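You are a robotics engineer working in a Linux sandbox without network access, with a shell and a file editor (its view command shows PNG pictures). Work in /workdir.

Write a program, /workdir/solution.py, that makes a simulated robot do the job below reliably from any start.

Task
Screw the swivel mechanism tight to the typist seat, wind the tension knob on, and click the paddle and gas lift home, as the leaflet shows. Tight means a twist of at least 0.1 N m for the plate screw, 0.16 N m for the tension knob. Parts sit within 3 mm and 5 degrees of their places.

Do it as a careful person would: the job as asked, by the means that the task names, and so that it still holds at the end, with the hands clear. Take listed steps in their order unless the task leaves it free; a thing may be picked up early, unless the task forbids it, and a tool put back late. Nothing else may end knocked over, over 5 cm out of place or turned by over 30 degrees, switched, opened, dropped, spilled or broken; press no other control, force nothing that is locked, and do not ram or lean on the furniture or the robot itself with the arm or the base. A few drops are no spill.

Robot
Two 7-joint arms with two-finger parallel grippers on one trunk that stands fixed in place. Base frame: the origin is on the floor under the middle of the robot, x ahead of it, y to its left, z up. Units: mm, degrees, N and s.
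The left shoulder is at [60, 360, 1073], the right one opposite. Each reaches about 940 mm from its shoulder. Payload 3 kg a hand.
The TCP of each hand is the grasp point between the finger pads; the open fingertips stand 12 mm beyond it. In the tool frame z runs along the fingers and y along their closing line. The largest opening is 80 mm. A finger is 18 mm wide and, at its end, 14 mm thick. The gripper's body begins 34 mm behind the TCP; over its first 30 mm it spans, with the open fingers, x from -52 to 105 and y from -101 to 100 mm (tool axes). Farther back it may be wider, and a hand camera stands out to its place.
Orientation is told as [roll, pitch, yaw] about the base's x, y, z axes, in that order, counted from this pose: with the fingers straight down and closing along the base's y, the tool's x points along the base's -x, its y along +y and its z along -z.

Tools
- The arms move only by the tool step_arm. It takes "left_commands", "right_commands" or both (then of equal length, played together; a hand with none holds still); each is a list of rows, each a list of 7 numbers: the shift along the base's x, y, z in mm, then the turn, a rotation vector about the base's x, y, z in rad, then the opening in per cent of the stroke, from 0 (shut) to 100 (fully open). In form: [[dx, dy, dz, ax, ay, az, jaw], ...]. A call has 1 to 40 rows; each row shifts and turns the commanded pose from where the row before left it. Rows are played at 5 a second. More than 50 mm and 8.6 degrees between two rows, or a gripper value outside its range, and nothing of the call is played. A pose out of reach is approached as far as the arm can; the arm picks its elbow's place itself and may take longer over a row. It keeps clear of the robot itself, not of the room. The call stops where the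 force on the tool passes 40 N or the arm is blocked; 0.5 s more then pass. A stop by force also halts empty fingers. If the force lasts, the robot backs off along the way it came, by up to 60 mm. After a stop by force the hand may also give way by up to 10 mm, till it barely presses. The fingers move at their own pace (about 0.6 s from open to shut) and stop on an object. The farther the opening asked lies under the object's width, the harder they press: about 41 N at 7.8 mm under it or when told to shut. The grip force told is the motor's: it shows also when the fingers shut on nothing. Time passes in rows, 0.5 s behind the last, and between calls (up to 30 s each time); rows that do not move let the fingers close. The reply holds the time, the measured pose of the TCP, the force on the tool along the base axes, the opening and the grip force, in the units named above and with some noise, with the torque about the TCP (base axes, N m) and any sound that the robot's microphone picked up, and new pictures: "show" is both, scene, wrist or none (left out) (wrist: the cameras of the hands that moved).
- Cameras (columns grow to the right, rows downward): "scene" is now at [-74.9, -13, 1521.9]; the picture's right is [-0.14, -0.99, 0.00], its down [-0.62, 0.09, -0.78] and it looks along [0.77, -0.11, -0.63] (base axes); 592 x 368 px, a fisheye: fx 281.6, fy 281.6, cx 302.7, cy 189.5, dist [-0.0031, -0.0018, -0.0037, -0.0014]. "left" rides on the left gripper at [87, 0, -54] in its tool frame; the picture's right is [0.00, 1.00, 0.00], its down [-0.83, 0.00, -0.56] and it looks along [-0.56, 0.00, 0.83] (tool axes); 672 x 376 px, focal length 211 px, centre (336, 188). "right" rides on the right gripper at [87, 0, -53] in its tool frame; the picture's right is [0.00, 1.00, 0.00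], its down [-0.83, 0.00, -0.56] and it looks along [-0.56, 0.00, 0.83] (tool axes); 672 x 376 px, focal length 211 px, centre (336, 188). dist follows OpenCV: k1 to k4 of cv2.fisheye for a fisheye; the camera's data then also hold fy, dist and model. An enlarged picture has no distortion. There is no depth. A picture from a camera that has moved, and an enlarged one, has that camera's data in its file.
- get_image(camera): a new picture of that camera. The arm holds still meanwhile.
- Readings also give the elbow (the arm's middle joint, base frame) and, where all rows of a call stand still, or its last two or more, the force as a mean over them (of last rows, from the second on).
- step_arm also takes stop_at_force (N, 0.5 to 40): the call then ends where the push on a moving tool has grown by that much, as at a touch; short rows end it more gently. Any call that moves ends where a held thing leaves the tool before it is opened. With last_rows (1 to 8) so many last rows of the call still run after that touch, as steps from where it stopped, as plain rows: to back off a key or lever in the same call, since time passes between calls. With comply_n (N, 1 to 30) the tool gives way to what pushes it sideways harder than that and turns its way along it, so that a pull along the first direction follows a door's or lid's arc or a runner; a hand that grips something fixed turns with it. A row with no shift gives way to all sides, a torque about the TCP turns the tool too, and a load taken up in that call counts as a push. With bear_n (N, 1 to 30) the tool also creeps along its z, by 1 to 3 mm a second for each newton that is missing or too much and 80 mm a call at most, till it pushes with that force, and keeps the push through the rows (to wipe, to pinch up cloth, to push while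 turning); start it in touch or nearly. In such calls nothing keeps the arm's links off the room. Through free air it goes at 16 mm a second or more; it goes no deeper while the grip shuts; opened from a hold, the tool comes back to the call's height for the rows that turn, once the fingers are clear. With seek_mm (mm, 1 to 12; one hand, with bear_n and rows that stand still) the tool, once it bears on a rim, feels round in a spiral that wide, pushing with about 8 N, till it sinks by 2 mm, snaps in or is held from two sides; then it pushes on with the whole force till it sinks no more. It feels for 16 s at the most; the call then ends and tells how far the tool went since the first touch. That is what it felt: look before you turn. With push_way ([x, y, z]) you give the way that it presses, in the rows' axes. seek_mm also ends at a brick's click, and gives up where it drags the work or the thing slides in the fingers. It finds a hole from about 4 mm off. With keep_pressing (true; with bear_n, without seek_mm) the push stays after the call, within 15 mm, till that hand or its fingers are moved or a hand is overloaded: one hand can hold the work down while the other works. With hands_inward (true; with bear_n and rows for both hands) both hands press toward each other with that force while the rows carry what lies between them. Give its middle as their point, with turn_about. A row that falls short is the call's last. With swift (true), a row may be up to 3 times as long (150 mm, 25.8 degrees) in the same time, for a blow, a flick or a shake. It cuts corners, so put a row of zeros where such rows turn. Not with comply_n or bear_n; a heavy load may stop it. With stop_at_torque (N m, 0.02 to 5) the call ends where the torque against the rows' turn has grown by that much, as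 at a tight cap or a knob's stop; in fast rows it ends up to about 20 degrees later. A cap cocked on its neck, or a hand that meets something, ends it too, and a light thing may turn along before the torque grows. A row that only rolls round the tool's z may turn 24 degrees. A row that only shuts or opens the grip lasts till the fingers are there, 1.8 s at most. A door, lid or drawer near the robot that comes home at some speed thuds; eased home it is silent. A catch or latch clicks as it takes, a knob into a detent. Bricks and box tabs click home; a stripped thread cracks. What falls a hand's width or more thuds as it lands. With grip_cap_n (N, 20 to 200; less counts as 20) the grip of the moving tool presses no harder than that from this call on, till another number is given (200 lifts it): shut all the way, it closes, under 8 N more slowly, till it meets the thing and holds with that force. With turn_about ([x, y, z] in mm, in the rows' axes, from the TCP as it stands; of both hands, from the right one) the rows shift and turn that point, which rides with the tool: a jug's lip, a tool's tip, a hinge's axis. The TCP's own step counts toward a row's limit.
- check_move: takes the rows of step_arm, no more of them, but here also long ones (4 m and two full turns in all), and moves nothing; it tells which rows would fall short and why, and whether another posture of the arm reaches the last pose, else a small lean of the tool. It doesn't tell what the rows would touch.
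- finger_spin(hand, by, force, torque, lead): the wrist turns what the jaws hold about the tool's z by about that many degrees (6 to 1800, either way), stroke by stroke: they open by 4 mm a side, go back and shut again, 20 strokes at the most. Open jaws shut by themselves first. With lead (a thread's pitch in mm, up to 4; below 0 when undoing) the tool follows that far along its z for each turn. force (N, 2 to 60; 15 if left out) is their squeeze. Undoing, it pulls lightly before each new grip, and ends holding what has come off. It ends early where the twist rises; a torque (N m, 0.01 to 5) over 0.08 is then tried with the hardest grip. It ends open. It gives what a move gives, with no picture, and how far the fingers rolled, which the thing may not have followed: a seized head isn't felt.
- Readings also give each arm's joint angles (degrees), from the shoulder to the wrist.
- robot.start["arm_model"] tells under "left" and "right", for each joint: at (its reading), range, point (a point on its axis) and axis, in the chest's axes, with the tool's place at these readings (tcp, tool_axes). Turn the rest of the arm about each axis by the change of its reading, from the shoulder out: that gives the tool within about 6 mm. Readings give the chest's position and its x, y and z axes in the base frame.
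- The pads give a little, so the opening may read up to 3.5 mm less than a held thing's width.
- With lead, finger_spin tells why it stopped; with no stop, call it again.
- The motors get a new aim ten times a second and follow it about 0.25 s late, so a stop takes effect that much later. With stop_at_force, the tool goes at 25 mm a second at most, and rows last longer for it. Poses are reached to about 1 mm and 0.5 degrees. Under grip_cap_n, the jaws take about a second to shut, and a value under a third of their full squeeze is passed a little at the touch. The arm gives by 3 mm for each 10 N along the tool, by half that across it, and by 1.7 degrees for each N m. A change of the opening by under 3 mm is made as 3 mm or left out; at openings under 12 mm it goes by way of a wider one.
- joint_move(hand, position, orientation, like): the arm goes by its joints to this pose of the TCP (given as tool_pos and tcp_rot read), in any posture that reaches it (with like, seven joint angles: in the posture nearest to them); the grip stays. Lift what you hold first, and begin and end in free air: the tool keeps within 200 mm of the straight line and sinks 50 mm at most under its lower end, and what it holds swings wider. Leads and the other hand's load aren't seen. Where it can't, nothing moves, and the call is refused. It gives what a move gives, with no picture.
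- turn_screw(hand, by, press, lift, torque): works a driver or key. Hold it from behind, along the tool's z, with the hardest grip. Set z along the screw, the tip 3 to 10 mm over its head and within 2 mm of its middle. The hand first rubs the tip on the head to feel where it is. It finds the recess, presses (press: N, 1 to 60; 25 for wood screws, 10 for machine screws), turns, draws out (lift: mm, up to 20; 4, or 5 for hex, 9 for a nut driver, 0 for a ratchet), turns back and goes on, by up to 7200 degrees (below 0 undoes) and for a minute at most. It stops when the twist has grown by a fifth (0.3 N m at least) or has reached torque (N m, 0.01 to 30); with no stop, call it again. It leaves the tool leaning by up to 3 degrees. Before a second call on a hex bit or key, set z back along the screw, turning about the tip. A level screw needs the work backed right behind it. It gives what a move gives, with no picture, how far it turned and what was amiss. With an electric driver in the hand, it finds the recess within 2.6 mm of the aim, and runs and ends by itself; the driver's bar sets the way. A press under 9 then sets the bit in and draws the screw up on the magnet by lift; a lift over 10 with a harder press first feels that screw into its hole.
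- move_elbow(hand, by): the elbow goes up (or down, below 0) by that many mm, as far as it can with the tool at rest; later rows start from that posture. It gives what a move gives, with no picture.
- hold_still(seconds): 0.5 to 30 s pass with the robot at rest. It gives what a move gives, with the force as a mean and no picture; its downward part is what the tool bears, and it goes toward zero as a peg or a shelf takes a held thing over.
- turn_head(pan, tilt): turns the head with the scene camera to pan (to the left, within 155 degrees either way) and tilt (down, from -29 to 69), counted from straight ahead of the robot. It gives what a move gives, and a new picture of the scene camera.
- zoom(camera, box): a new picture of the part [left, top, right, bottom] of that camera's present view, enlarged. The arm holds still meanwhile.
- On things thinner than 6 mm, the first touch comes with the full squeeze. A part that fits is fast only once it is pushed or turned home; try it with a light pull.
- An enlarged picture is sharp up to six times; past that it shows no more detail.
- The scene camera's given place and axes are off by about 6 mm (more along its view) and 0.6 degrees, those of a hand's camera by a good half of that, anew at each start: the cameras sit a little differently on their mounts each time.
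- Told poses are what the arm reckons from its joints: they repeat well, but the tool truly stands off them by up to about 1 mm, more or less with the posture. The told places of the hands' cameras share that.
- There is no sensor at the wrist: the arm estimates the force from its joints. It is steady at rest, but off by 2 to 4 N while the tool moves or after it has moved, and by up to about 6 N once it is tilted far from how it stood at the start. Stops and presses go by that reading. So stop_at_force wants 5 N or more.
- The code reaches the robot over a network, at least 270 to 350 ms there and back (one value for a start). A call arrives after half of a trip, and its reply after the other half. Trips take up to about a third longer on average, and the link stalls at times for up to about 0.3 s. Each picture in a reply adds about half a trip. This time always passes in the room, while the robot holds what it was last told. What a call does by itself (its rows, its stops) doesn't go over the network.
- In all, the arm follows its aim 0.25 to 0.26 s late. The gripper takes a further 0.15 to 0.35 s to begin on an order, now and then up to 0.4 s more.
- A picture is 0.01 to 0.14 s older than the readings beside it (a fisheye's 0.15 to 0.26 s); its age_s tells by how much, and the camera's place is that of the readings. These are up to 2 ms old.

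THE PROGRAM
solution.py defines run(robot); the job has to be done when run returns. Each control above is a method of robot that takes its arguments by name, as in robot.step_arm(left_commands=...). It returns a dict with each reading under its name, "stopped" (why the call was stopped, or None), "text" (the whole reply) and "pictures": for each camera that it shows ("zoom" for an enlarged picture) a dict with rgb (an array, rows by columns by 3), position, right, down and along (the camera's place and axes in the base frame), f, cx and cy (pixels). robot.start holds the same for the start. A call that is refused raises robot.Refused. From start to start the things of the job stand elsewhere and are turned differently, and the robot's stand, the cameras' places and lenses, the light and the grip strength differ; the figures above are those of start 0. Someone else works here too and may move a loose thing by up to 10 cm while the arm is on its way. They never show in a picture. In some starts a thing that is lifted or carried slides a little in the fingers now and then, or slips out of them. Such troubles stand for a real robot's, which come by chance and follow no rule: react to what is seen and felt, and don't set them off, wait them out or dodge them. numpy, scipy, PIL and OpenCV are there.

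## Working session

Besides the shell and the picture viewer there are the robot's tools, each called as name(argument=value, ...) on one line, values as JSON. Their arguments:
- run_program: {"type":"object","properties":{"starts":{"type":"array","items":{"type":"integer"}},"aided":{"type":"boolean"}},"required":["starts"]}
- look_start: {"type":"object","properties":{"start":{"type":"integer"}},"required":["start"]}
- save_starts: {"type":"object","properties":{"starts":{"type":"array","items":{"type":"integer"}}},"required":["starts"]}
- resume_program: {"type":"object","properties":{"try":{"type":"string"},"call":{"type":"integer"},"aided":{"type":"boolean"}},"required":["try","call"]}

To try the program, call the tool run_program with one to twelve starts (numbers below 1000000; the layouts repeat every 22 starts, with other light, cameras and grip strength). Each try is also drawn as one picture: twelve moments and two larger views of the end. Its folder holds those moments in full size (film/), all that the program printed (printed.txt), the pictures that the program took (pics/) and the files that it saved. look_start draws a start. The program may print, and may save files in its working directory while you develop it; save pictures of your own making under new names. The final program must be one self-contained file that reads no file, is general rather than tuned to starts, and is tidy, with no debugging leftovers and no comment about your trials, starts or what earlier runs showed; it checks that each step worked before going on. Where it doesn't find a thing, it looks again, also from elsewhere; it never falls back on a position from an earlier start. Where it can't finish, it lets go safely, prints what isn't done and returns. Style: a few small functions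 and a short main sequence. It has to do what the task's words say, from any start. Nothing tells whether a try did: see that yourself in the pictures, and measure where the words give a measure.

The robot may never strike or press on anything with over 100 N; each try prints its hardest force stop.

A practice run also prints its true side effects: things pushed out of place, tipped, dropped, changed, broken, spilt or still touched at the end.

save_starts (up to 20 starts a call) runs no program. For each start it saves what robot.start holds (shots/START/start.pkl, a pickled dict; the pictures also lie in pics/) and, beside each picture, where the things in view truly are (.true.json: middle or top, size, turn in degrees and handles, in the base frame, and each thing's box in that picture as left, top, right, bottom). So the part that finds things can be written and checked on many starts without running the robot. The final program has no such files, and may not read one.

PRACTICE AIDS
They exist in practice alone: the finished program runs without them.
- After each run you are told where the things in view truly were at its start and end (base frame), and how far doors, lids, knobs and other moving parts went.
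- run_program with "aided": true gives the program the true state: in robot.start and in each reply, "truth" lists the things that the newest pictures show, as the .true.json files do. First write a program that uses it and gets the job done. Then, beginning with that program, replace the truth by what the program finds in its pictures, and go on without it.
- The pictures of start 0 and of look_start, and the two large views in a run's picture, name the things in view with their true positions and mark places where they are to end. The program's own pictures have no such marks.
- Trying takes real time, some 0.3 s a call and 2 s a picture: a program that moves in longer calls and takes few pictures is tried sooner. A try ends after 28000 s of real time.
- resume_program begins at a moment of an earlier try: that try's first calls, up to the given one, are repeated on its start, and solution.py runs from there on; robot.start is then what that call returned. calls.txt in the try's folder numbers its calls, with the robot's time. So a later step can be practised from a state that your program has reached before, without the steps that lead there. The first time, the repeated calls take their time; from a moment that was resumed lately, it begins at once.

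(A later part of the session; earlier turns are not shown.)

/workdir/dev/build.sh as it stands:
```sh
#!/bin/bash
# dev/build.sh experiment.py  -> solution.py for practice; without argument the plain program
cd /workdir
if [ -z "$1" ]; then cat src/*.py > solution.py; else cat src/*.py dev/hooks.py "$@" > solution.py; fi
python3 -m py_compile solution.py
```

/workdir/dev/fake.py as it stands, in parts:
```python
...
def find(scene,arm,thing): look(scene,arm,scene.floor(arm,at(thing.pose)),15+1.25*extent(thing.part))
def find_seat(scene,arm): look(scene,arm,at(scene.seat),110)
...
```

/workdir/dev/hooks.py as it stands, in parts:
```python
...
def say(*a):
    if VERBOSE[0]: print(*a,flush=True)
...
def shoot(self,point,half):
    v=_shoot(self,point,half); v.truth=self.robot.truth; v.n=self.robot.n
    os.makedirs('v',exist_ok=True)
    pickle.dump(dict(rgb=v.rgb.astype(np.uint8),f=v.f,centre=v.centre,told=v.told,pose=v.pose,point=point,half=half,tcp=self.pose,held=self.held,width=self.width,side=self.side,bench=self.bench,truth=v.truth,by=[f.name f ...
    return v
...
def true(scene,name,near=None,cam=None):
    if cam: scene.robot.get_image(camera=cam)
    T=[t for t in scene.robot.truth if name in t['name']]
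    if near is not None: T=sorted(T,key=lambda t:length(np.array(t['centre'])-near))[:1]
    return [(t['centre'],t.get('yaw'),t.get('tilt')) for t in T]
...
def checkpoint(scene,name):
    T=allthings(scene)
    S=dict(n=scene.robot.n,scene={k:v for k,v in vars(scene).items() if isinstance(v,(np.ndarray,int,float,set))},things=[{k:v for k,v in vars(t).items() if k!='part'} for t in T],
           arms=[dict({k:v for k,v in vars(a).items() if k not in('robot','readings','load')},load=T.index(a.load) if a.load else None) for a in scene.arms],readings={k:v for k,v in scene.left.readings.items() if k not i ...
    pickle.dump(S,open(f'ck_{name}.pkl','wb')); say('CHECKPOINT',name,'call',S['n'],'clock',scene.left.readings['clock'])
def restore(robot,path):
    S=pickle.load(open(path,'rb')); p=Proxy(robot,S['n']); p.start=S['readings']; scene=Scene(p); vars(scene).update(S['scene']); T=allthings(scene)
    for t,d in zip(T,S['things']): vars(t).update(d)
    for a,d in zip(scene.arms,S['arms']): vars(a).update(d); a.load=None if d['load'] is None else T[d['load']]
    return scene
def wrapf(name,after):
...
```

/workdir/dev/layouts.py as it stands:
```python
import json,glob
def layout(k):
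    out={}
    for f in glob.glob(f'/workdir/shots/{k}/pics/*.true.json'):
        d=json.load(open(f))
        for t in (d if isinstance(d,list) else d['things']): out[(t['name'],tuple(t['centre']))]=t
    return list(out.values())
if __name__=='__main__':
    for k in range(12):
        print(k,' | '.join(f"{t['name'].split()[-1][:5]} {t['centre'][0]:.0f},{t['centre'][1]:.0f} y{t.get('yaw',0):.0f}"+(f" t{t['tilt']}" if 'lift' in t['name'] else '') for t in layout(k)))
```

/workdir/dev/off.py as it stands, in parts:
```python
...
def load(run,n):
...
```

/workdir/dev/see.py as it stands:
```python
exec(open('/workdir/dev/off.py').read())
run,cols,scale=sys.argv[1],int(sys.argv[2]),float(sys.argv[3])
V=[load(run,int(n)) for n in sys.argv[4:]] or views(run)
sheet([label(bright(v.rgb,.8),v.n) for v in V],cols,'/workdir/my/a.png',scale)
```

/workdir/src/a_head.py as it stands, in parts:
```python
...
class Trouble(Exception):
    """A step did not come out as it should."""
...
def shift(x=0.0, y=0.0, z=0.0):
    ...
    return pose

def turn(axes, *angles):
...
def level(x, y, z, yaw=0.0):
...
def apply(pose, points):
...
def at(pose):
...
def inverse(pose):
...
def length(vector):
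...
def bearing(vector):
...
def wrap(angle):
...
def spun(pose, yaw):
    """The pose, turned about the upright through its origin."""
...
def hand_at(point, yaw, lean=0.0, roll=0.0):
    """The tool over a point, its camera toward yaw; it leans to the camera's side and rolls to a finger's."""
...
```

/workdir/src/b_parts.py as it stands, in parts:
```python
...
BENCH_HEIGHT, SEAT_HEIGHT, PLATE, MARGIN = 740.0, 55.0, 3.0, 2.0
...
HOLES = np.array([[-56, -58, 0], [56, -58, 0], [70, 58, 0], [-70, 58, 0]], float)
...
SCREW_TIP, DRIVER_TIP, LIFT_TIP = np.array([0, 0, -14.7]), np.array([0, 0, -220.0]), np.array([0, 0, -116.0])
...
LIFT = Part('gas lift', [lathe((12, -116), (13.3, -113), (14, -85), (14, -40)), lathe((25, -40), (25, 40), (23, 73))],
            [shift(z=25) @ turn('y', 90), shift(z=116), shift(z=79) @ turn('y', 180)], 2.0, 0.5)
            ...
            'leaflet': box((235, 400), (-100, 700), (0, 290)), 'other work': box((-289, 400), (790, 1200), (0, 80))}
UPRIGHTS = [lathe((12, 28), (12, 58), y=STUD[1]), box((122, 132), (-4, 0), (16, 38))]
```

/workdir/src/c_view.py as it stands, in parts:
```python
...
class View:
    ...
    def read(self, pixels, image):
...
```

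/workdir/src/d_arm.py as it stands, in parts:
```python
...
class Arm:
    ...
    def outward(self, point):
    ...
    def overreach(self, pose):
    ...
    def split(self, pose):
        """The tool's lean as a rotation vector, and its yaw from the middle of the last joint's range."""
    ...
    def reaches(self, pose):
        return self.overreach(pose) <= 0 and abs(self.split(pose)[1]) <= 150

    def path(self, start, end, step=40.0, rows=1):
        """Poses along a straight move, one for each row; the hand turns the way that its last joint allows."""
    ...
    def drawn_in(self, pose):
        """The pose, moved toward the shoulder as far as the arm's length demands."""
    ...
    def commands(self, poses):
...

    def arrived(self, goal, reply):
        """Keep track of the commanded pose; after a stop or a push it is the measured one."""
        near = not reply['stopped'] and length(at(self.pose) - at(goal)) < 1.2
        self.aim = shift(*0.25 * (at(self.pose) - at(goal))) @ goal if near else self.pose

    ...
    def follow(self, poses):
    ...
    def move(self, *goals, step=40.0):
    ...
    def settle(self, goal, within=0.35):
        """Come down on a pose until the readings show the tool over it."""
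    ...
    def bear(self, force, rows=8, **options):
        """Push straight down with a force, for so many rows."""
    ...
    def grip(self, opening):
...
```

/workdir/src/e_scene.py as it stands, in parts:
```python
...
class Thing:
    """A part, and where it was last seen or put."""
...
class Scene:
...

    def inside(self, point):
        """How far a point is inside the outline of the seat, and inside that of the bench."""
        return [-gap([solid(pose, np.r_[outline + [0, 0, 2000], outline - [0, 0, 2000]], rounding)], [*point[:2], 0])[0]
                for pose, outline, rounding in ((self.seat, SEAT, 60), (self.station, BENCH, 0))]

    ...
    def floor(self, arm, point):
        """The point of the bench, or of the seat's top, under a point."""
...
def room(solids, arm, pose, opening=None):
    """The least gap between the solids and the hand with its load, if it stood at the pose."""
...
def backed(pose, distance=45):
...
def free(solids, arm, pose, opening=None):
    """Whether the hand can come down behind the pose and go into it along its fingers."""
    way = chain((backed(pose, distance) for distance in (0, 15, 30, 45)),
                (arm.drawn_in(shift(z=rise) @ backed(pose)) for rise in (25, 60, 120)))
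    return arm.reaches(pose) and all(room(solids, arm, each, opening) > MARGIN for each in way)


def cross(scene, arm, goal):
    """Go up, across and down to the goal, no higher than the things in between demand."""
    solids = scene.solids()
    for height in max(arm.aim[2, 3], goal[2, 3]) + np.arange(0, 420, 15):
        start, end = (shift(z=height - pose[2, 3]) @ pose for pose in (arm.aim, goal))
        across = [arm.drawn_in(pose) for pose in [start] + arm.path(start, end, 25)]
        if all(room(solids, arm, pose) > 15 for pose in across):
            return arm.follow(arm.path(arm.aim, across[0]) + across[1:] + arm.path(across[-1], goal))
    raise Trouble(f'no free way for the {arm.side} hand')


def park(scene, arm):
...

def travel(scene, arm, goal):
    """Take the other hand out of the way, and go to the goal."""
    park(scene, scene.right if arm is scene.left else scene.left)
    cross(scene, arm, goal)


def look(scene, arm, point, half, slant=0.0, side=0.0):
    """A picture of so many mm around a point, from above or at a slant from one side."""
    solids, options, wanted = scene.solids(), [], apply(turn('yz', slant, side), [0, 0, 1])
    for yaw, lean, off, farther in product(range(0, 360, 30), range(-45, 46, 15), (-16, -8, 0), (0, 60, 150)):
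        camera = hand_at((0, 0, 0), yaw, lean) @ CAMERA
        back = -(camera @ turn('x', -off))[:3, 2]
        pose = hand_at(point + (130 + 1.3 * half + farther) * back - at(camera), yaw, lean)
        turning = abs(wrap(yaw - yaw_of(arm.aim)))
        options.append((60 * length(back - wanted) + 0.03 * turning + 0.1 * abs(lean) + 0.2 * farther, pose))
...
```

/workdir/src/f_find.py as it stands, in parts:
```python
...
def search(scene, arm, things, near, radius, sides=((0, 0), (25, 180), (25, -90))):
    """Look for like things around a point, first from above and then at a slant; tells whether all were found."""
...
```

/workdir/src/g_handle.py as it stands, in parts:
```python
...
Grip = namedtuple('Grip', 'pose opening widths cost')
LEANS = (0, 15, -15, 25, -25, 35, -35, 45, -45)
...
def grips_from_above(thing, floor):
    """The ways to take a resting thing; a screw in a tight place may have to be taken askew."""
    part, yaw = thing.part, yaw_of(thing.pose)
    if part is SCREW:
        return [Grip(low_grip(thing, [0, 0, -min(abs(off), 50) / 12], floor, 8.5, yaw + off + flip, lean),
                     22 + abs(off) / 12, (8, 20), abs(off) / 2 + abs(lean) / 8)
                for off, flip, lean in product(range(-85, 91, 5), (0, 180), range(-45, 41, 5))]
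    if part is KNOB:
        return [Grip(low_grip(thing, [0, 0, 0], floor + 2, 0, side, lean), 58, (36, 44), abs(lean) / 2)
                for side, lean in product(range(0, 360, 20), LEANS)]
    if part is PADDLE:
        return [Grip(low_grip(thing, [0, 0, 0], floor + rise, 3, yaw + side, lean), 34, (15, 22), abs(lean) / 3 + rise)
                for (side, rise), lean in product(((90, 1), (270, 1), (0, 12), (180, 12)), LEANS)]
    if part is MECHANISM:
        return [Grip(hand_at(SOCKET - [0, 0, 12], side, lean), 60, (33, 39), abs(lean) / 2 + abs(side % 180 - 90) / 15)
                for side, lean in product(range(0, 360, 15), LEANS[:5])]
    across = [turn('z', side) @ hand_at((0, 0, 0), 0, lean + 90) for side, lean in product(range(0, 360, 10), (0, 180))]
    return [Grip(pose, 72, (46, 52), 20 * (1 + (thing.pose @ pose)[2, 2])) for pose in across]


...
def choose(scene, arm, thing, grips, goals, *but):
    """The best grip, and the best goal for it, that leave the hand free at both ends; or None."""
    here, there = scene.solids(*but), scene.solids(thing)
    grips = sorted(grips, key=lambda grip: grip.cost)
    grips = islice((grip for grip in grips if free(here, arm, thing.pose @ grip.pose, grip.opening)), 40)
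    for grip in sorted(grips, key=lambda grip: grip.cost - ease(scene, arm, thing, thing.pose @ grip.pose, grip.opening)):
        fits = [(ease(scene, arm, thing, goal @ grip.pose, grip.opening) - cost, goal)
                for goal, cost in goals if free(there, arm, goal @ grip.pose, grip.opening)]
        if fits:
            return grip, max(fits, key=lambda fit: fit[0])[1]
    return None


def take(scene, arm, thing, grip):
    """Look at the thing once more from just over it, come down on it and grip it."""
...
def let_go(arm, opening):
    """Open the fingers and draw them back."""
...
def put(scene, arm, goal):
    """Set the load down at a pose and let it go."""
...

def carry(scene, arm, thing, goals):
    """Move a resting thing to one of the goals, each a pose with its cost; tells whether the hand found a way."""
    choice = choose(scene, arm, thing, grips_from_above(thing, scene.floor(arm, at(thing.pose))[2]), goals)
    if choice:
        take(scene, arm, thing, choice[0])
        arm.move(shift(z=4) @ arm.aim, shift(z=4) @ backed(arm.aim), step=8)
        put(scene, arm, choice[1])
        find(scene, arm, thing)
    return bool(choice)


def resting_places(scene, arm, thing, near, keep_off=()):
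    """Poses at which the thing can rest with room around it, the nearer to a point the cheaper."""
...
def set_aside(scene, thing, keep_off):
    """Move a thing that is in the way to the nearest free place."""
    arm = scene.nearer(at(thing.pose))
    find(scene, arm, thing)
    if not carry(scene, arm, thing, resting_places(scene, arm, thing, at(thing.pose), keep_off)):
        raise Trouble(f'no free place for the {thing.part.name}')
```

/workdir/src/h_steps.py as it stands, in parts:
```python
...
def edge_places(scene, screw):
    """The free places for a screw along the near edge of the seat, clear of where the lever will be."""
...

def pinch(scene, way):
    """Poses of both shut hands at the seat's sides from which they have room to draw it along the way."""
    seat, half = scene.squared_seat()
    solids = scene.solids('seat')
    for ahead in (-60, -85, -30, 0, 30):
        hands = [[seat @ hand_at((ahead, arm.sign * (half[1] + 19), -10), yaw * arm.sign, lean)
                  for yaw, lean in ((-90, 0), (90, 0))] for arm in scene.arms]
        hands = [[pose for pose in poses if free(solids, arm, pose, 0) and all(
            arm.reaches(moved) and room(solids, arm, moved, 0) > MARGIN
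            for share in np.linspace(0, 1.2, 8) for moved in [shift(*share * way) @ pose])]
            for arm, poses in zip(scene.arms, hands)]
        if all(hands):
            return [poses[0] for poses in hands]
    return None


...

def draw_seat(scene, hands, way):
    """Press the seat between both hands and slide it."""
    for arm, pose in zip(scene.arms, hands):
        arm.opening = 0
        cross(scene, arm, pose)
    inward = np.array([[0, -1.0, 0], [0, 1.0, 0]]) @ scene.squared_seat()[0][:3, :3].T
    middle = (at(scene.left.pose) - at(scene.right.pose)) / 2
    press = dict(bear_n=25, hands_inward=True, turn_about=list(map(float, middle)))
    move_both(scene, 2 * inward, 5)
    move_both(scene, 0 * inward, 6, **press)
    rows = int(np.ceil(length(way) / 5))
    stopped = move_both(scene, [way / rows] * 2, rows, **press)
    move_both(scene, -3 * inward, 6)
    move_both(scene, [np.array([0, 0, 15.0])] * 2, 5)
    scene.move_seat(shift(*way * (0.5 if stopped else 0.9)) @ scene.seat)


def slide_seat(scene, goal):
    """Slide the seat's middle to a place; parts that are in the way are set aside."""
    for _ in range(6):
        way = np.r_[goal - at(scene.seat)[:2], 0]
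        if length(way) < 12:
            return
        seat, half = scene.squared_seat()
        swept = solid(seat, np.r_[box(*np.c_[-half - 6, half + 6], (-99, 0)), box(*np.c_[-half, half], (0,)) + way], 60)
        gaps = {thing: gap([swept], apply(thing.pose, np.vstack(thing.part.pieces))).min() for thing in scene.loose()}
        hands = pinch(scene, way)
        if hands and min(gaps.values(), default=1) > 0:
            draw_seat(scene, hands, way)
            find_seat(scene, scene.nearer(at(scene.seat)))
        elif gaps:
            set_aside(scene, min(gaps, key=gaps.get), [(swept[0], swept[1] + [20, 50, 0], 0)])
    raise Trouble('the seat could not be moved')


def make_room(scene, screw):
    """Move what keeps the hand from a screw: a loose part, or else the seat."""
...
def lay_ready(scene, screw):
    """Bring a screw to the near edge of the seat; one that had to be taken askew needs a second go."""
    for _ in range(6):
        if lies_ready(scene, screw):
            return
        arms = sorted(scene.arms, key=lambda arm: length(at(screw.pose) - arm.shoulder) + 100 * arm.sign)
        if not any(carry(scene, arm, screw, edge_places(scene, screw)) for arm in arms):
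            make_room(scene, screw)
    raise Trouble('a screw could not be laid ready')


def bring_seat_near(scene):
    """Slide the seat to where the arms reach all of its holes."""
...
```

View /workdir/my/a.png

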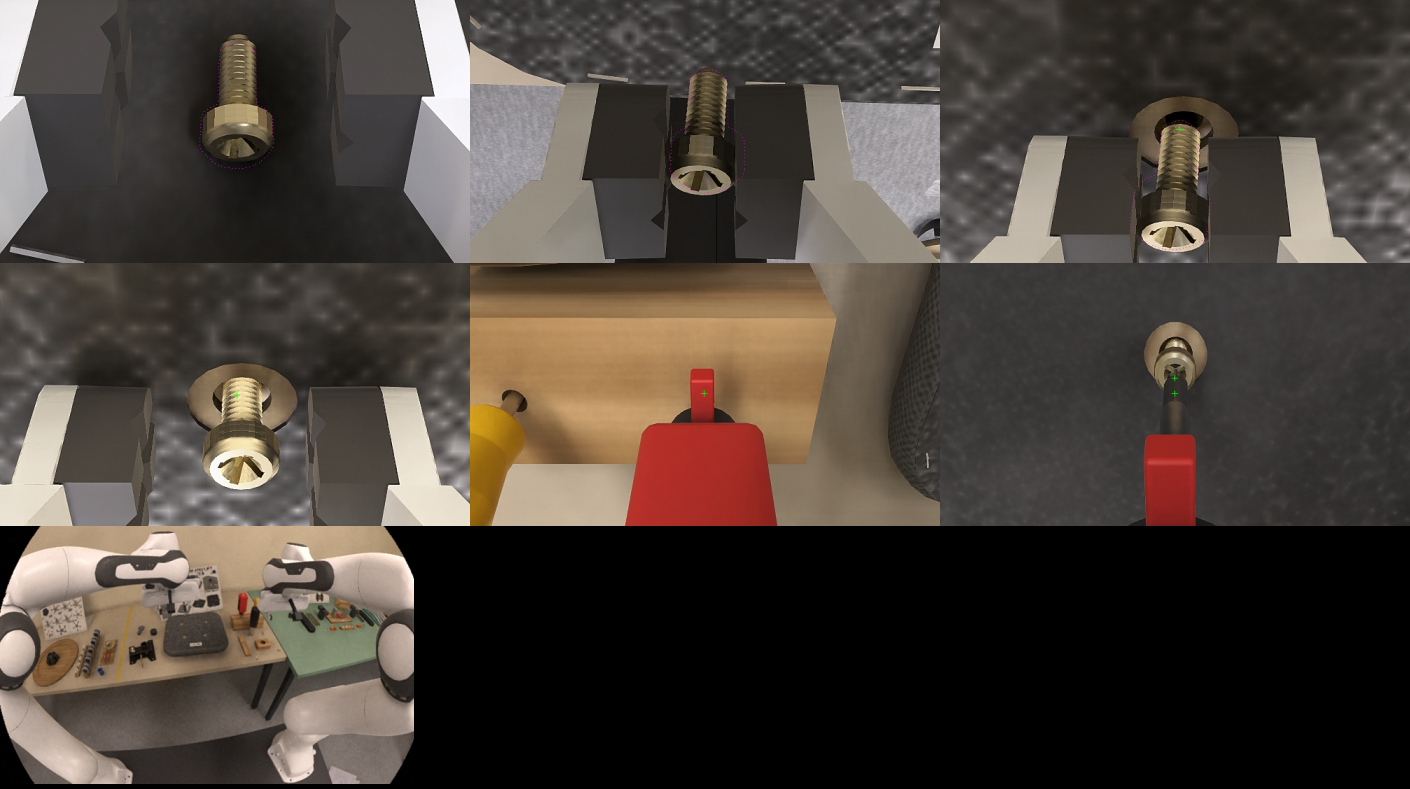

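```bash
cd /workdir; python3 -c "
import sys; sys.path.insert(0,'dev')
from layouts import layout
for k in range(12): print(k,[(t['name'].split()[-1][:5],t.get('tilt')) for t in layout(k) if 'driver' not in t['name'] and 'bar' not in t['name']])
"
python3 - <<'E'
import re
def sub(f,a,b,n=1):
    s=open(f).read(); assert s.count(a)>=1,(f,a); open(f,'w').write(s.replace(a,b,n))
sub('src/d_arm.py','''    def arrived(self, goal, reply):''','''    def can_follow(self, poses):
        """Whether the joints allow all of these poses, one after the other."""
        some = poses[::-1][::len(poses) // 40 + 1][::-1]
        return 'every row is in reach' in self.robot.check_move(**self.commands(some))['text']

    def arrived(self, goal, reply):''')
sub('src/e_scene.py','''def cross(scene, arm, goal):
    """Go up, across and down to the goal, no higher than the things in between demand."""
    solids = scene.solids()
    for height in max(arm.aim[2, 3], goal[2, 3]) + np.arange(0, 420, 15):
        start, end = (shift(z=height - pose[2, 3]) @ pose for pose in (arm.aim, goal))
        across = [arm.drawn_in(pose) for pose in [start] + arm.path(start, end, 25)]
        if all(room(solids, arm, pose) > 15 for pose in across):
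            return arm.follow(arm.path(arm.aim, across[0]) + across[1:] + arm.path(across[-1], goal))
    raise Trouble(f'no free way for the {arm.side} hand')
''','''def way(scene, arm, start, goal):
    """Poses that go up, across and down to the goal, no higher than the things in between demand."""
    solids = scene.solids()
    for height in max(start[2, 3], goal[2, 3]) + np.arange(0, 420, 15):
        first, last = (shift(z=height - pose[2, 3]) @ pose for pose in (start, goal))
        across = [arm.drawn_in(pose) for pose in [first] + arm.path(first, last, 25)]
        if all(room(solids, arm, pose) > 15 for pose in across):
            return arm.path(start, across[0]) + across[1:] + arm.path(across[-1], goal)
    raise Trouble(f'no free way for the {arm.side} hand')


def cross(scene, arm, goal):
    arm.follow(way(scene, arm, arm.aim, goal))
''')
sub('src/e_scene.py','''def travel(scene, arm, goal):
    """Take the other hand out of the way, and go to the goal."""
    park(scene, scene.right if arm is scene.left else scene.left)
    cross(scene, arm, goal)
''','''def travel(scene, arm, goal):
    """Take the other hand out of the way, and go to the goal."""
    park(scene, scene.other(arm))
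    cross(scene, arm, goal)


def can_visit(scene, arm, *poses):
    """Whether the arm's joints allow it to come behind each pose in turn, and to go into it."""
    park(scene, scene.other(arm))
    route = [arm.aim]
    for pose in poses:
        route += way(scene, arm, route[-1], backed(pose)) + [pose, backed(pose)]
    return arm.can_follow(route[1:])
''')
sub('src/e_scene.py','''    def inside(self, point):''','''    def other(self, arm):
        return self.right if arm is self.left else self.left

    def inside(self, point):''')
sub('src/e_scene.py','''    way = chain((backed(pose, distance) for distance in (0, 15, 30, 45)),
                (arm.drawn_in(shift(z=rise) @ backed(pose)) for rise in (25, 60, 120)))
    return arm.reaches(pose) and all(room(solids, arm, each, opening) > MARGIN for each in way)''','''    poses = chain((backed(pose, distance) for distance in (0, 15, 30, 45)),
                  (arm.drawn_in(shift(z=rise) @ backed(pose)) for rise in (25, 60, 120)))
    return arm.reaches(pose) and all(room(solids, arm, each, opening) > MARGIN for each in poses)''')
sub('src/g_handle.py','''        if fits:
            return grip, max(fits, key=lambda fit: fit[0])[1]
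''','''        for _, goal in sorted(fits, key=lambda fit: -fit[0])[:6]:
            if can_visit(scene, arm, thing.pose @ grip.pose, goal @ grip.pose):
                return grip, goal
''')
sub('src/g_handle.py',"abs(lean) / 2 + abs(side % 180 - 90) / 15)","abs(lean) / 2 - abs(side % 180 - 90) / 6)")
sub('src/g_handle.py','''    across = [turn('z', side) @ hand_at((0, 0, 0), 0, lean + 90) for side, lean in product(range(0, 360, 10), (0, 180))]
    return [Grip(pose, 72, (46, 52), 20 * (1 + (thing.pose @ pose)[2, 2])) for pose in across]
''','''    if thing.pose[2, 2] > 0.9:
        return [Grip(hand_at((0, 0, 62 + abs(lean) / 10), side, lean), 72, (44, 52), abs(lean) / 2)
                for side, lean in product(range(0, 360, 20), LEANS[:5])]
    downward = bearing(thing.pose[2, :2])
    return [Grip(hand_at((0, 0, 0), downward + side + 90 - lean, lean), 72, (46, 52), 0)
            for side, lean in product(range(0, 360, 20) if thing.pose[2, 2] < -0.9 else [0], (90, -90))]
''')
s=open('src/h_steps.py').read()
s=re.sub(r'\bway\b(?! are set)(?=[^"]*$)','way',s)
for a,b in (('def pinch(scene, way)','def pinch(scene, pull)'),('to draw it along the way."""','to pull it so far."""'),('shift(*share * way)','shift(*share * pull)'),('def draw_seat(scene, hands, way)','def draw_seat(scene, hands, pull)'),('length(way) / 5','length(pull) / 5'),('[way / rows]','[pull / rows]'),('shift(*way *','shift(*pull *'),('        way = np.r_','        pull = np.r_'),('if length(way) < 12','if length(pull) < 12'),('(0,)) + way]','(0,)) + pull]'),('pinch(scene, way)','pinch(scene, pull)'),('draw_seat(scene, hands, way)','draw_seat(scene, hands, pull)')):
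    assert a in s,a; s=s.replace(a,b)
open('src/h_steps.py','w').write(s)
E
grep -n "\bway\b" src/h_steps.py; python3 - <<'E'
exec(open('/workdir/dev/off.py').read())
t=Thing(LIFT,level(500,0,740,30)@LIFT.rests[0])
for g in grips_from_above(t,740): print((t.pose@g.pose).round(2))
E
```

```text
0 [('seat', 0), ('mecha', 0), ('screw', 77), ('screw', 78), ('screw', 78), ('screw', 78), ('knob', 0), ('paddl', 0), ('lift', 91)]
1 [('seat', 0), ('mecha', 0), ('screw', 78), ('knob', 0), ('paddl', 0), ('lift', 91)]
2 [('seat', 0), ('mecha', 0), ('screw', 78), ('screw', 78), ('screw', 78), ('knob', 0), ('paddl', 0), ('lift', 91)]
3 [('seat', 0), ('mecha', 0), ('screw', 78), ('screw', 78), ('screw', 78), ('knob', 0), ('paddl', 0), ('lift', 0)]
4 [('seat', 0), ('mecha', 0), ('screw', 78), ('screw', 78), ('screw', 78), ('screw', 77), ('knob', 0), ('paddl', 0), ('lift', 91)]
5 [('seat', 0), ('mecha', 0), ('screw', 78), ('screw', 78), ('screw', 78), ('screw', 77), ('knob', 0), ('paddl', 0), ('lift', 91)]
6 [('seat', 0), ('mecha', 0), ('screw', 78), ('screw', 78), ('screw', 78), ('screw', 78), ('knob', 0), ('paddl', 0), ('lift', 91)]
7 [('seat', 0), ('mecha', 0), ('screw', 78), ('screw', 78), ('screw', 78), ('knob', 0), ('paddl', 0), ('lift', 91)]
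8 [('seat', 0), ('mecha', 0), ('screw', 78), ('screw', 78), ('screw', 78), ('screw', 77), ('knob', 0), ('paddl', 0), ('lift', 91)]
9 [('seat', 0), ('mecha', 0), ('screw', 78), ('screw', 78), ('screw', 78), ('screw', 78), ('knob', 0), ('paddl', 0), ('lift', 91)]
10 [('seat', 0), ('mecha', 0), ('screw', 77), ('screw', 78), ('screw', 78), ('screw', 78), ('knob', 0), ('paddl', 0), ('lift', 91)]
11 [('seat', 0), ('mecha', 0), ('screw', 78), ('screw', 78), ('screw', 78), ('knob', 0), ('paddl', 0), ('lift', 91)]
72:    """Slide the seat's middle to a place; parts that are in the way are set aside."""
[[ -0.87  -0.5    0.   500.  ]
 [ -0.5    0.87   0.     0.  ]
 [  0.     0.    -1.   765.  ]
 [  0.     0.     0.     1.  ]]
[[  0.87   0.5    0.   500.  ]
 [  0.5   -0.87  -0.     0.  ]
 [  0.     0.    -1.   765.  ]
 [  0.     0.     0.     1.  ]]
```

```bash
cd /workdir; python3 - <<'E'
def sub(f,a,b,n=1):
    s=open(f).read(); assert s.count(a)>=1,(f,a); open(f,'w').write(s.replace(a,b,n))
sub('src/g_handle.py','''    downward = bearing(thing.pose[2, :2])
    return [Grip(hand_at((0, 0, 0), downward + side + 90 - lean, lean), 72, (46, 52), 0)''','''    return [Grip(hand_at((0, 0, 0), bearing(thing.pose[2]) + side + 90 - lean, lean), 72, (46, 52), 0)''')
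sub('src/g_handle.py','''def carry(scene, arm, thing, goals):
    """Move a resting thing to one of the goals, each a pose with its cost; tells whether the hand found a way."""
    choice = choose(scene, arm, thing, grips_from_above(thing, scene.floor(arm, at(thing.pose))[2]), goals)
    if choice:
        take(scene, arm, thing, choice[0])
        arm.move(shift(z=4) @ arm.aim, shift(z=4) @ backed(arm.aim), step=8)
        put(scene, arm, choice[1])
        find(scene, arm, thing)
    return bool(choice)
''','''def pick(scene, arm, thing, goals, grips=grips_from_above):
    """Take a resting thing up for one of the goals, each a pose with its cost; gives that goal, or None."""
    choice = choose(scene, arm, thing, grips(thing, scene.floor(arm, at(thing.pose))[2]), goals)
    if choice is None:
        return None
    take(scene, arm, thing, choice[0])
    arm.move(shift(z=4) @ arm.aim, shift(z=4) @ backed(arm.aim), step=8)
    return choice[1]


def carry(scene, arm, thing, goals):
    """Move a resting thing to one of the goals; tells whether the hand found a way."""
    goal = pick(scene, arm, thing, goals)
    if goal is not None:
        put(scene, arm, goal)
    return goal is not None


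def turns_at(pose):
    return [(spun(pose, yaw), 0) for yaw in range(0, 360, 15)]


def sink_lift(scene, arm, mouth, force):
    """Stand the gas lift upright with its rod in the hole at a point."""
    goal = pick(scene, arm, scene.lift, turns_at(shift(*mouth - LIFT_TIP)))
    if goal is None:
        raise Trouble('the hand finds no way to turn the gas lift upright')
    hand = goal @ inverse(arm.held)
    travel(scene, arm, shift(z=20) @ hand)
    arm.settle(shift(z=4) @ hand)
    arm.bear(force, seek_mm=8)
    if hand[2, 3] - arm.pose[2, 3] < 12:
        arm.move(shift(z=20) @ hand, step=10)
        raise Trouble('the gas lift did not go into its hole')
    let_go(arm, 72)
''')
sub('src/g_handle.py','''    if not carry(scene, arm, thing, resting_places(scene, arm, thing, at(thing.pose), keep_off)):
        raise Trouble(f'no free place for the {thing.part.name}')
''','''    if not carry(scene, arm, thing, resting_places(scene, arm, thing, at(thing.pose), keep_off)):
        if thing is not scene.lift:
            raise Trouble(f'no free place for the {thing.part.name}')
        sink_lift(scene, arm, apply(scene.station, LIFT_STAND), 8)
''')
sub('src/h_steps.py','''        if not any(carry(scene, arm, screw, edge_places(scene, screw)) for arm in arms):
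            make_room(scene, screw)
''','''        for arm in arms:
            if carry(scene, arm, screw, edge_places(scene, screw)):
                find(scene, arm, screw)
                break
        else:
            make_room(scene, screw)
''')
sub('src/b_parts.py','UPRIGHTS =','LIFT_STAND = np.array([-189, -72, 34.0])\nUPRIGHTS =')
E
cat > dev/x2.py <<'E'
def run(robot):
    scene=restore(robot,'/workdir/runs/023_start5/ck_survey.pkl')
    for s in scene.screws: lay_ready(scene,s)
    checkpoint(scene,'laid')
    bring_seat_near(scene)
    checkpoint(scene,'near')
    arm=scene.left
    find_seat(scene,arm); find(scene,arm,scene.mechanism)
    print(carry(scene,arm,scene.mechanism,[(scene.seat,0)]))
    checkpoint(scene,'mech')
    look(scene,arm,at(scene.seat),110); print(true(scene,'mech'),true(scene,'seat'))
    for h in apply(scene.seat,HOLES+[0,0,3]):
        look(scene,arm,h,12); arm.shoot(h,12)
E
cat >> dev/hooks.py <<'E'
wrapf('sink_lift',lambda r,s,a,m,f:say(' sunk',at(s.lift.pose),true(s,'lift',cam=a.side)))
E
dev/build.sh dev/x2.py
```

```text
(no output)
```

resume_program(try="023_start5", call=113, aided=true)

```text
start 5: the program crashed; ended at 413 s after 44 calls; force stops 0; side effects: none; picture: runs/028_start5/film.png
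truly, at the start (base frame, mm): typist seat middle [731.0, 9.0, 767.0], turned -90.0 degrees; swivel mechanism middle [675.0, 309.0, 770.0], turned 88.0 degrees; plate screw middle [533.0, -99.0, 744.0], turned -14.0 degrees; plate screw middle [550.0, -60.0, 744.0], turned 91.0 degrees; plate screw middle [648.0, -421.0, 744.0], turned -150.0 degrees; plate screw middle [726.0, -280.0, 744.0], turned 167.0 degrees; tension knob middle [801.0, 301.0, 754.0], turned -42.0 degrees; lever paddle middle [885.0, 331.0, 750.0], turned -180.0 degrees; short gas lift middle [547.0, -404.0, 765.0], turned 89.0 degrees; electric cross screwdriver middle [805.0, -263.0, 899.0], turned -90.0 degrees; way bar (green end pushed in: it drives in; red: o middle [800.0, -263.0, 848.0], slid to 5.0 (shut -5.0, open 5.0); cross screwdriver middle [805.0, -348.0, 841.0], turned -90.0 degrees; electric cross screwdriver shaft middle [806.0, -263.0, 795.0], turned to -0.0 degrees (shut 0.0, open 360.0)
truly, at the end (base frame, mm): typist seat middle [732.0, 10.0, 767.0], turned -90.0 degrees; swivel mechanism middle [675.0, 309.0, 770.0], turned 88.0 degrees; plate screw middle [648.0, -421.0, 744.0], turned -150.0 degrees; tension knob middle [801.0, 301.0, 754.0], turned -42.0 degrees; lever paddle middle [885.0, 331.0, 750.0], turned -180.0 degrees; short gas lift middle [616.0, -335.0, 842.0], turned 70.0 degrees; cross screwdriver middle [805.0, -348.0, 841.0], turned -90.0 degrees; electric cross screwdriver middle [805.0, -263.0, 899.0], turned -90.0 degrees
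truly, parts that move: way bar (green end pushed in: it drives in; red: o slides from -5 (shut) to 5 (open) mm: 5 at the start, 5 to 5 on the way, 5 at the end; electric cross screwdriver shaft turns from 0 (shut) to 360 (open) degrees: -0 at the start, -0 to -0 on the way, -0 at the end
 inspect 126 screw True [604.   10.4 800.4] y-175.2 [([608.0, 10.0, 799.0], -46.0, 78)]
 inspect 139 screw True [599.7  52.8 800.4] y-177.6 [([605.0, 52.0, 799.0], -50.0, 78)]
 inspect 142 gas lift True [ 530.9 -400.1  765.2] y170.1 [([547.0, -404.0, 765.0], 89.0, 91)]
   #155 step_arm > the right tool went since the first touch: [0.8, 1.9, -29.4] | stopped in row 8 (right hand): it sank and bears again, or is held from two sides; the commanded pose is now the measured one
   #157 step_arm > the right forearm leant on something, up to 26 N | stopped in row 5 (right hand): the arm was blocked; the commanded pose is now the measured one
Traceback (most recent call last):
  File "solution.py", line 1189, in run
    for s in scene.screws: lay_ready(scene,s)
                           ~~~~~~~~~^^^^^^^^^
  File "solution.py", line 1111, in lay_ready
    make_room(scene, screw)
    ~~~~~~~~~^^^^^^^^^^^^^^
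  File "solution.py", line 1093, in make_room
    return set_aside(scene, thing, [solid(screw.pose, box(*[(-70, 70)] * 3))])
  File "solution.py", line 998, in set_aside
    sink_lift(scene, arm, apply(scene.station, LIFT_STAND), 8)
    ~~~~~~~~~^^^^^^^^^^^^^^^^^^^^^^^^^^^^^^^^^^^^^^^^^^^^^^^^^
  File "solution.py", line 1179, in g
    r=f(*a,**k); after(r,*a,**k); return r
  File "solution.py", line 970, in sink_lift
    let_go(arm, 72)
    ~~~~~~^^^^^^^^^
  File "solution.py", line 924, in let_go
    arm.move(backed(arm.aim), step=10)
    ~~~~~~~~^^^^^^^^^^^^^^^^^^^^^^^^^^
  File "solution.py", line 455, in move
    self.follow([pose for a, b in zip((self.aim,) + goals, goals) for pose in self.path(a, b, step)])
    ~~~~~~~~~~~^^^^^^^^^^^^^^^^^^^^^^^^^^^^^^^^^^^^^^^^^^^^^^^^^^^^^^^^^^^^^^^^^^^^^^^^^^^^^^^^^^^^^^
  File "solution.py", line 452, in follow
    raise Trouble(f'the {self.side} hand did not get where it should: {stopped or "out of reach"}')
<run_path>.Trouble: the right hand did not get where it should: stopped in row 5 (right hand): the arm was blocked; the commanded pose is now the measured one
```

```bash
cd /workdir; tail -8 runs/028_start5/calls.txt | cut -c1-400; ls runs/028_start5/film; head -12 runs/028_start5/printed.txt | cut -c1-200; python3 - <<'E'
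import pickle
S=pickle.load(open('/workdir/shots/5/start.pkl','rb'))
import pprint; pprint.pprint(S['arm_model']['right'],width=200,compact=True)
E
```

```text
150 395.3 s step_arm
151 396.4 s step_arm
152 397.6 s step_arm
153 398.9 s step_arm
154 400.1 s step_arm
155 409.0 s step_arm
156 411.1 s step_arm
157 412.8 s step_arm
00_299s.png
01_322s.png
02_322s.png
03_340s.png
04_340s.png
05_359s.png
06_359s.png
07_380s.png
08_380s.png
09_400s.png
10_400s.png
11_413s.png
 inspect 126 screw True [604.   10.4 800.4] y-175.2 [([608.0, 10.0, 799.0], -46.0, 78)]
 inspect 139 screw True [599.7  52.8 800.4] y-177.6 [([605.0, 52.0, 799.0], -50.0, 78)]
 inspect 142 gas lift True [ 530.9 -400.1  765.2] y170.1 [([547.0, -404.0, 765.0], 89.0, 91)]
   #155 step_arm > the right tool went since the first touch: [0.8, 1.9, -29.4] | stopped in row 8 (right hand): it sank and bears again, or is held from two sides; the commanded pose is now the measu
   #157 step_arm > the right forearm leant on something, up to 26 N | stopped in row 5 (right hand): the arm was blocked; the commanded pose is now the measured one
Traceback (most recent call last):
  File "solution.py", line 1189, in run
    for s in scene.screws: lay_ready(scene,s)
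{'at': [6.59, -8.57, 5.05, 135.66, 0.96, 52.8, 11.03],
 'axis': [[0.0, 0.0, 1.0], [-0.1147, 0.9934, 0.0], [-0.148, -0.0171, 0.9888], [-0.2007, 0.9796, -0.0131], [0.7828, 0.1523, -0.6034], [-0.1908, 0.9816, 0.0002], [0.0014, 0.0005, -1.0]],
 'point': [[60.0, -360.0, 0.0], [60.0, -360.0, 0.0], [13.2, -365.4, 312.5], [93.1, -348.9, 324.7], [442.3, -279.6, 158.8], [442.3, -279.6, 158.8], [528.8, -262.7, 51.9]],
 'range': [[-164.0, 164.0], [-99.0, 99.0], [-164.0, 164.0], [6.0, 174.0], [-164.0, 164.0], [-33.0, 179.0], [-209.0, 119.0]],
 'slides': [False, False, False, False, False, False, False],
 'tcp': [529.0, -262.7, -48.1],
 'tool_axes': [[-1.0, 0.0004, -0.0014], [0.0004, 1.0, 0.0005], [0.0014, 0.0005, -1.0]]}
```

View /workdir/runs/028_start5/film.png

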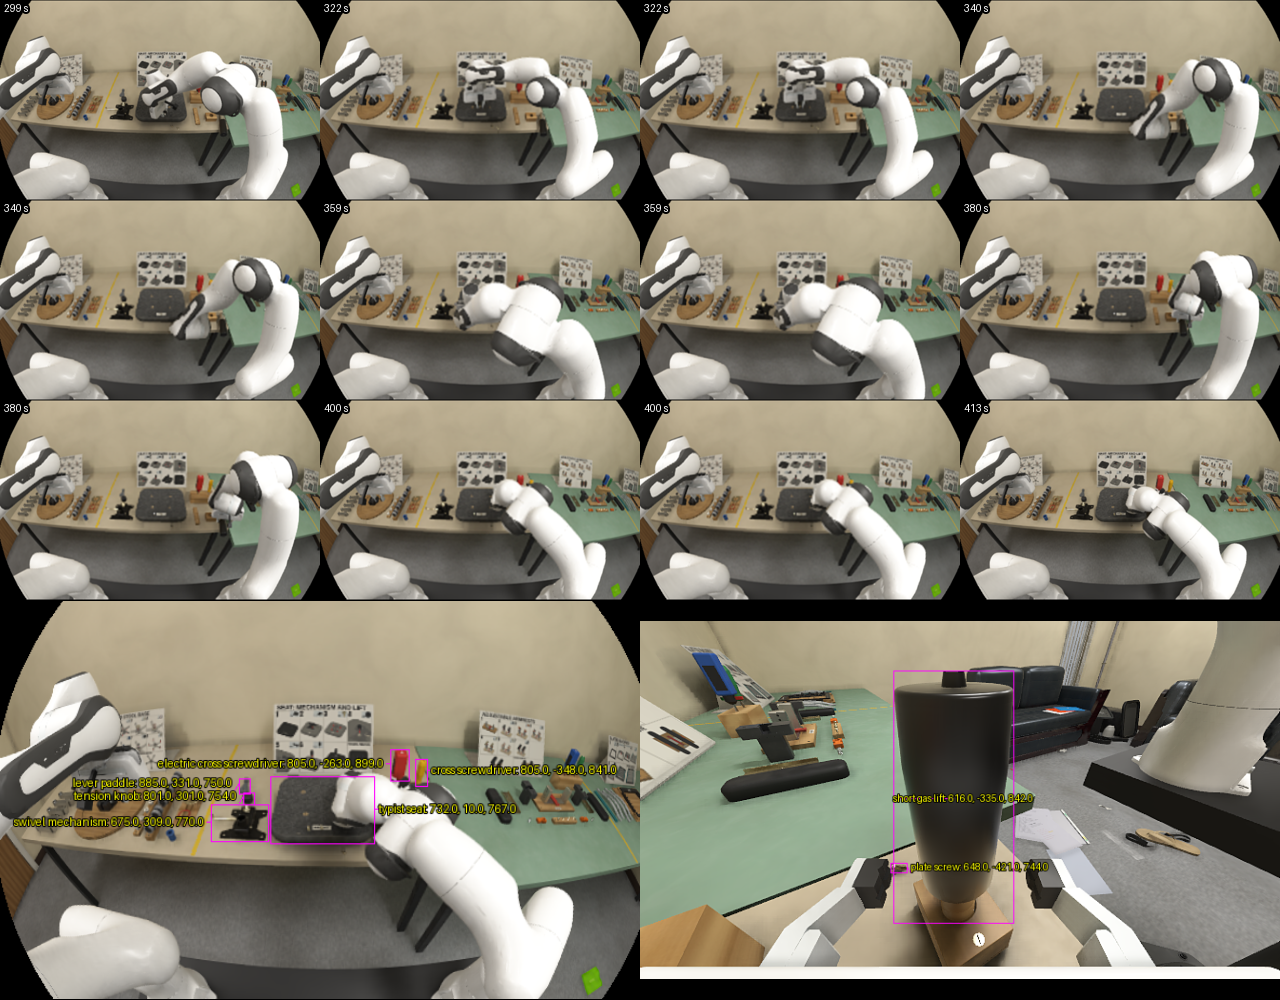

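```bash
cd /workdir; cat > dev/ed.py <<'E'
def sub(f,a,b,n=1):
    f='/workdir/'+f; s=open(f).read(); assert s.count(a)>=1,(f,a); open(f,'w').write(s.replace(a,b,n))
def redef(f,name,new):
    """replace a top-level function"""
    import re
    f='/workdir/'+f; s=open(f).read(); m=re.search(r'^def '+name+r'\(.*?(?=^\S|\Z)',s,re.S|re.M); assert m,name
    tail='\n\n' if m.end()<len(s) else ''
    open(f,'w').write(s[:m.start()]+(new.strip('\n')+'\n'+tail if new.strip() else '')+s[m.end():])
E
python3 - <<'E'
exec(open('/workdir/dev/ed.py').read())
sub('src/d_arm.py','''        return self.overreach(pose) <= 0 and abs(self.split(pose)[1]) <= 150
''','''        """A hand that is nearly level has to point away from the shoulder, or the forearm would lie low."""
        level_inward = pose[2, 2] > -0.6 and abs(wrap(bearing(pose[:3, 2]) - self.outward(at(pose)))) > 70
        return self.overreach(pose) <= 0 and abs(self.split(pose)[1]) <= 150 and not level_inward
''')
redef('src/g_handle.py','sink_lift','''
def sink_lift(scene, arm, mouth, force):
    """Stand the gas lift upright with its rod in the hole at a point."""
    goal = pick(scene, arm, scene.lift, turns_at(shift(*mouth - LIFT_TIP - [0, 0, 30])))
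    if goal is None:
        raise Trouble('the hand finds no way to turn the gas lift upright')
    hand = shift(z=30) @ goal @ inverse(arm.held)
    travel(scene, arm, shift(z=20) @ hand)
    arm.settle(shift(z=4) @ hand)
    arm.bear(force, seek_mm=8)
    if hand[2, 3] - arm.pose[2, 3] < 12:
        arm.move(shift(z=20) @ hand, step=10)
        raise Trouble('the gas lift did not go into its hole')
    let_go(arm, 72)
''')
E
dev/build.sh dev/x2.py
```

```text
(no output)
```

resume_program(try="023_start5", call=113, aided=true)

```text
start 5: the program crashed; ended at 480 s after 64 calls; force stops 0; side effects: ts screw1 is still touched; picture: runs/029_start5/film.png
truly, at the start (base frame, mm): typist seat middle [731.0, 9.0, 767.0], turned -90.0 degrees; swivel mechanism middle [675.0, 309.0, 770.0], turned 88.0 degrees; plate screw middle [533.0, -99.0, 744.0], turned -14.0 degrees; plate screw middle [550.0, -60.0, 744.0], turned 91.0 degrees; plate screw middle [648.0, -421.0, 744.0], turned -150.0 degrees; plate screw middle [726.0, -280.0, 744.0], turned 167.0 degrees; tension knob middle [801.0, 301.0, 754.0], turned -42.0 degrees; lever paddle middle [885.0, 331.0, 750.0], turned -180.0 degrees; short gas lift middle [547.0, -404.0, 765.0], turned 89.0 degrees; electric cross screwdriver middle [805.0, -263.0, 899.0], turned -90.0 degrees; way bar (green end pushed in: it drives in; red: o middle [800.0, -263.0, 848.0], slid to 5.0 (shut -5.0, open 5.0); cross screwdriver middle [805.0, -348.0, 841.0], turned -90.0 degrees; electric cross screwdriver shaft middle [806.0, -263.0, 795.0], turned to -0.0 degrees (shut 0.0, open 360.0)
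truly, at the end (base frame, mm): typist seat middle [731.0, 9.0, 767.0], turned -90.0 degrees; swivel mechanism middle [675.0, 309.0, 770.0], turned 88.0 degrees; plate screw middle [546.0, -63.0, 744.0], turned 19.0 degrees; tension knob middle [801.0, 301.0, 754.0], turned -42.0 degrees; lever paddle middle [885.0, 331.0, 750.0], turned -180.0 degrees; short gas lift middle [616.0, -335.0, 841.0], turned 128.0 degrees
truly, parts that move: way bar (green end pushed in: it drives in; red: o slides from -5 (shut) to 5 (open) mm: 5 at the start, 5 to 5 on the way, 5 at the end; electric cross screwdriver shaft turns from 0 (shut) to 360 (open) degrees: -0 at the start, -0 to -0 on the way, -0 at the end
 inspect 126 screw True [603.3  10.2 800.4] y-178.4 [([608.0, 9.0, 799.0], -50.0, 78)]
 inspect 139 screw True [600.   53.5 800.4] y-178.8 [([605.0, 53.0, 799.0], -51.0, 78)]
 inspect 142 gas lift True [ 530.8 -400.2  765.2] y170.0 [([547.0, -404.0, 765.0], 89.0, 91)]
   #156 step_arm > the right tool went since the first touch: [-1.2, 3.6, 0.9]
 sunk [ 615.  -330.9  853.5] [([616.0, -335.0, 841.0], 128.0, 0)]
 inspect 172 screw True [600.9 -30.3 800.4] y-179.0 [([606.0, -31.0, 799.0], 53.0, 78)]
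Traceback (most recent call last):
  File "solution.py", line 1191, in run
    for s in scene.screws: lay_ready(scene,s)
                           ~~~~~~~~~^^^^^^^^^
  File "solution.py", line 1109, in lay_ready
    if carry(scene, arm, screw, edge_places(scene, screw)):
       ~~~~~^^^^^^^^^^^^^^^^^^^^^^^^^^^^^^^^^^^^^^^^^^^^^^
  File "solution.py", line 950, in carry
    goal = pick(scene, arm, thing, goals)
  File "solution.py", line 943, in pick
    take(scene, arm, thing, choice[0])
    ~~~~^^^^^^^^^^^^^^^^^^^^^^^^^^^^^^
  File "solution.py", line 917, in take
    raise Trouble(f'the fingers missed the {part.name}')
<run_path>.Trouble: the fingers missed the screw
```

```bash
cd /workdir; grep -v "^  File\|^    " runs/029_start5/printed.txt | cut -c1-200; ls runs/029_start5/v; python3 dev/see.py 029_start5 3 .6
```

```text
 inspect 126 screw True [603.3  10.2 800.4] y-178.4 [([608.0, 9.0, 799.0], -50.0, 78)]
 inspect 139 screw True [600.   53.5 800.4] y-178.8 [([605.0, 53.0, 799.0], -51.0, 78)]
 inspect 142 gas lift True [ 530.8 -400.2  765.2] y170.0 [([547.0, -404.0, 765.0], 89.0, 91)]
   #156 step_arm > the right tool went since the first touch: [-1.2, 3.6, 0.9]
 sunk [ 615.  -330.9  853.5] [([616.0, -335.0, 841.0], 128.0, 0)]
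 inspect 172 screw True [600.9 -30.3 800.4] y-179.0 [([606.0, -31.0, 799.0], 53.0, 78)]
Traceback (most recent call last):
<run_path>.Trouble: the fingers missed the screw
0116.pkl
0126.pkl
0129.pkl
0139.pkl
0142.pkl
0145.pkl
0162.pkl
0172.pkl
0175.pkl
```

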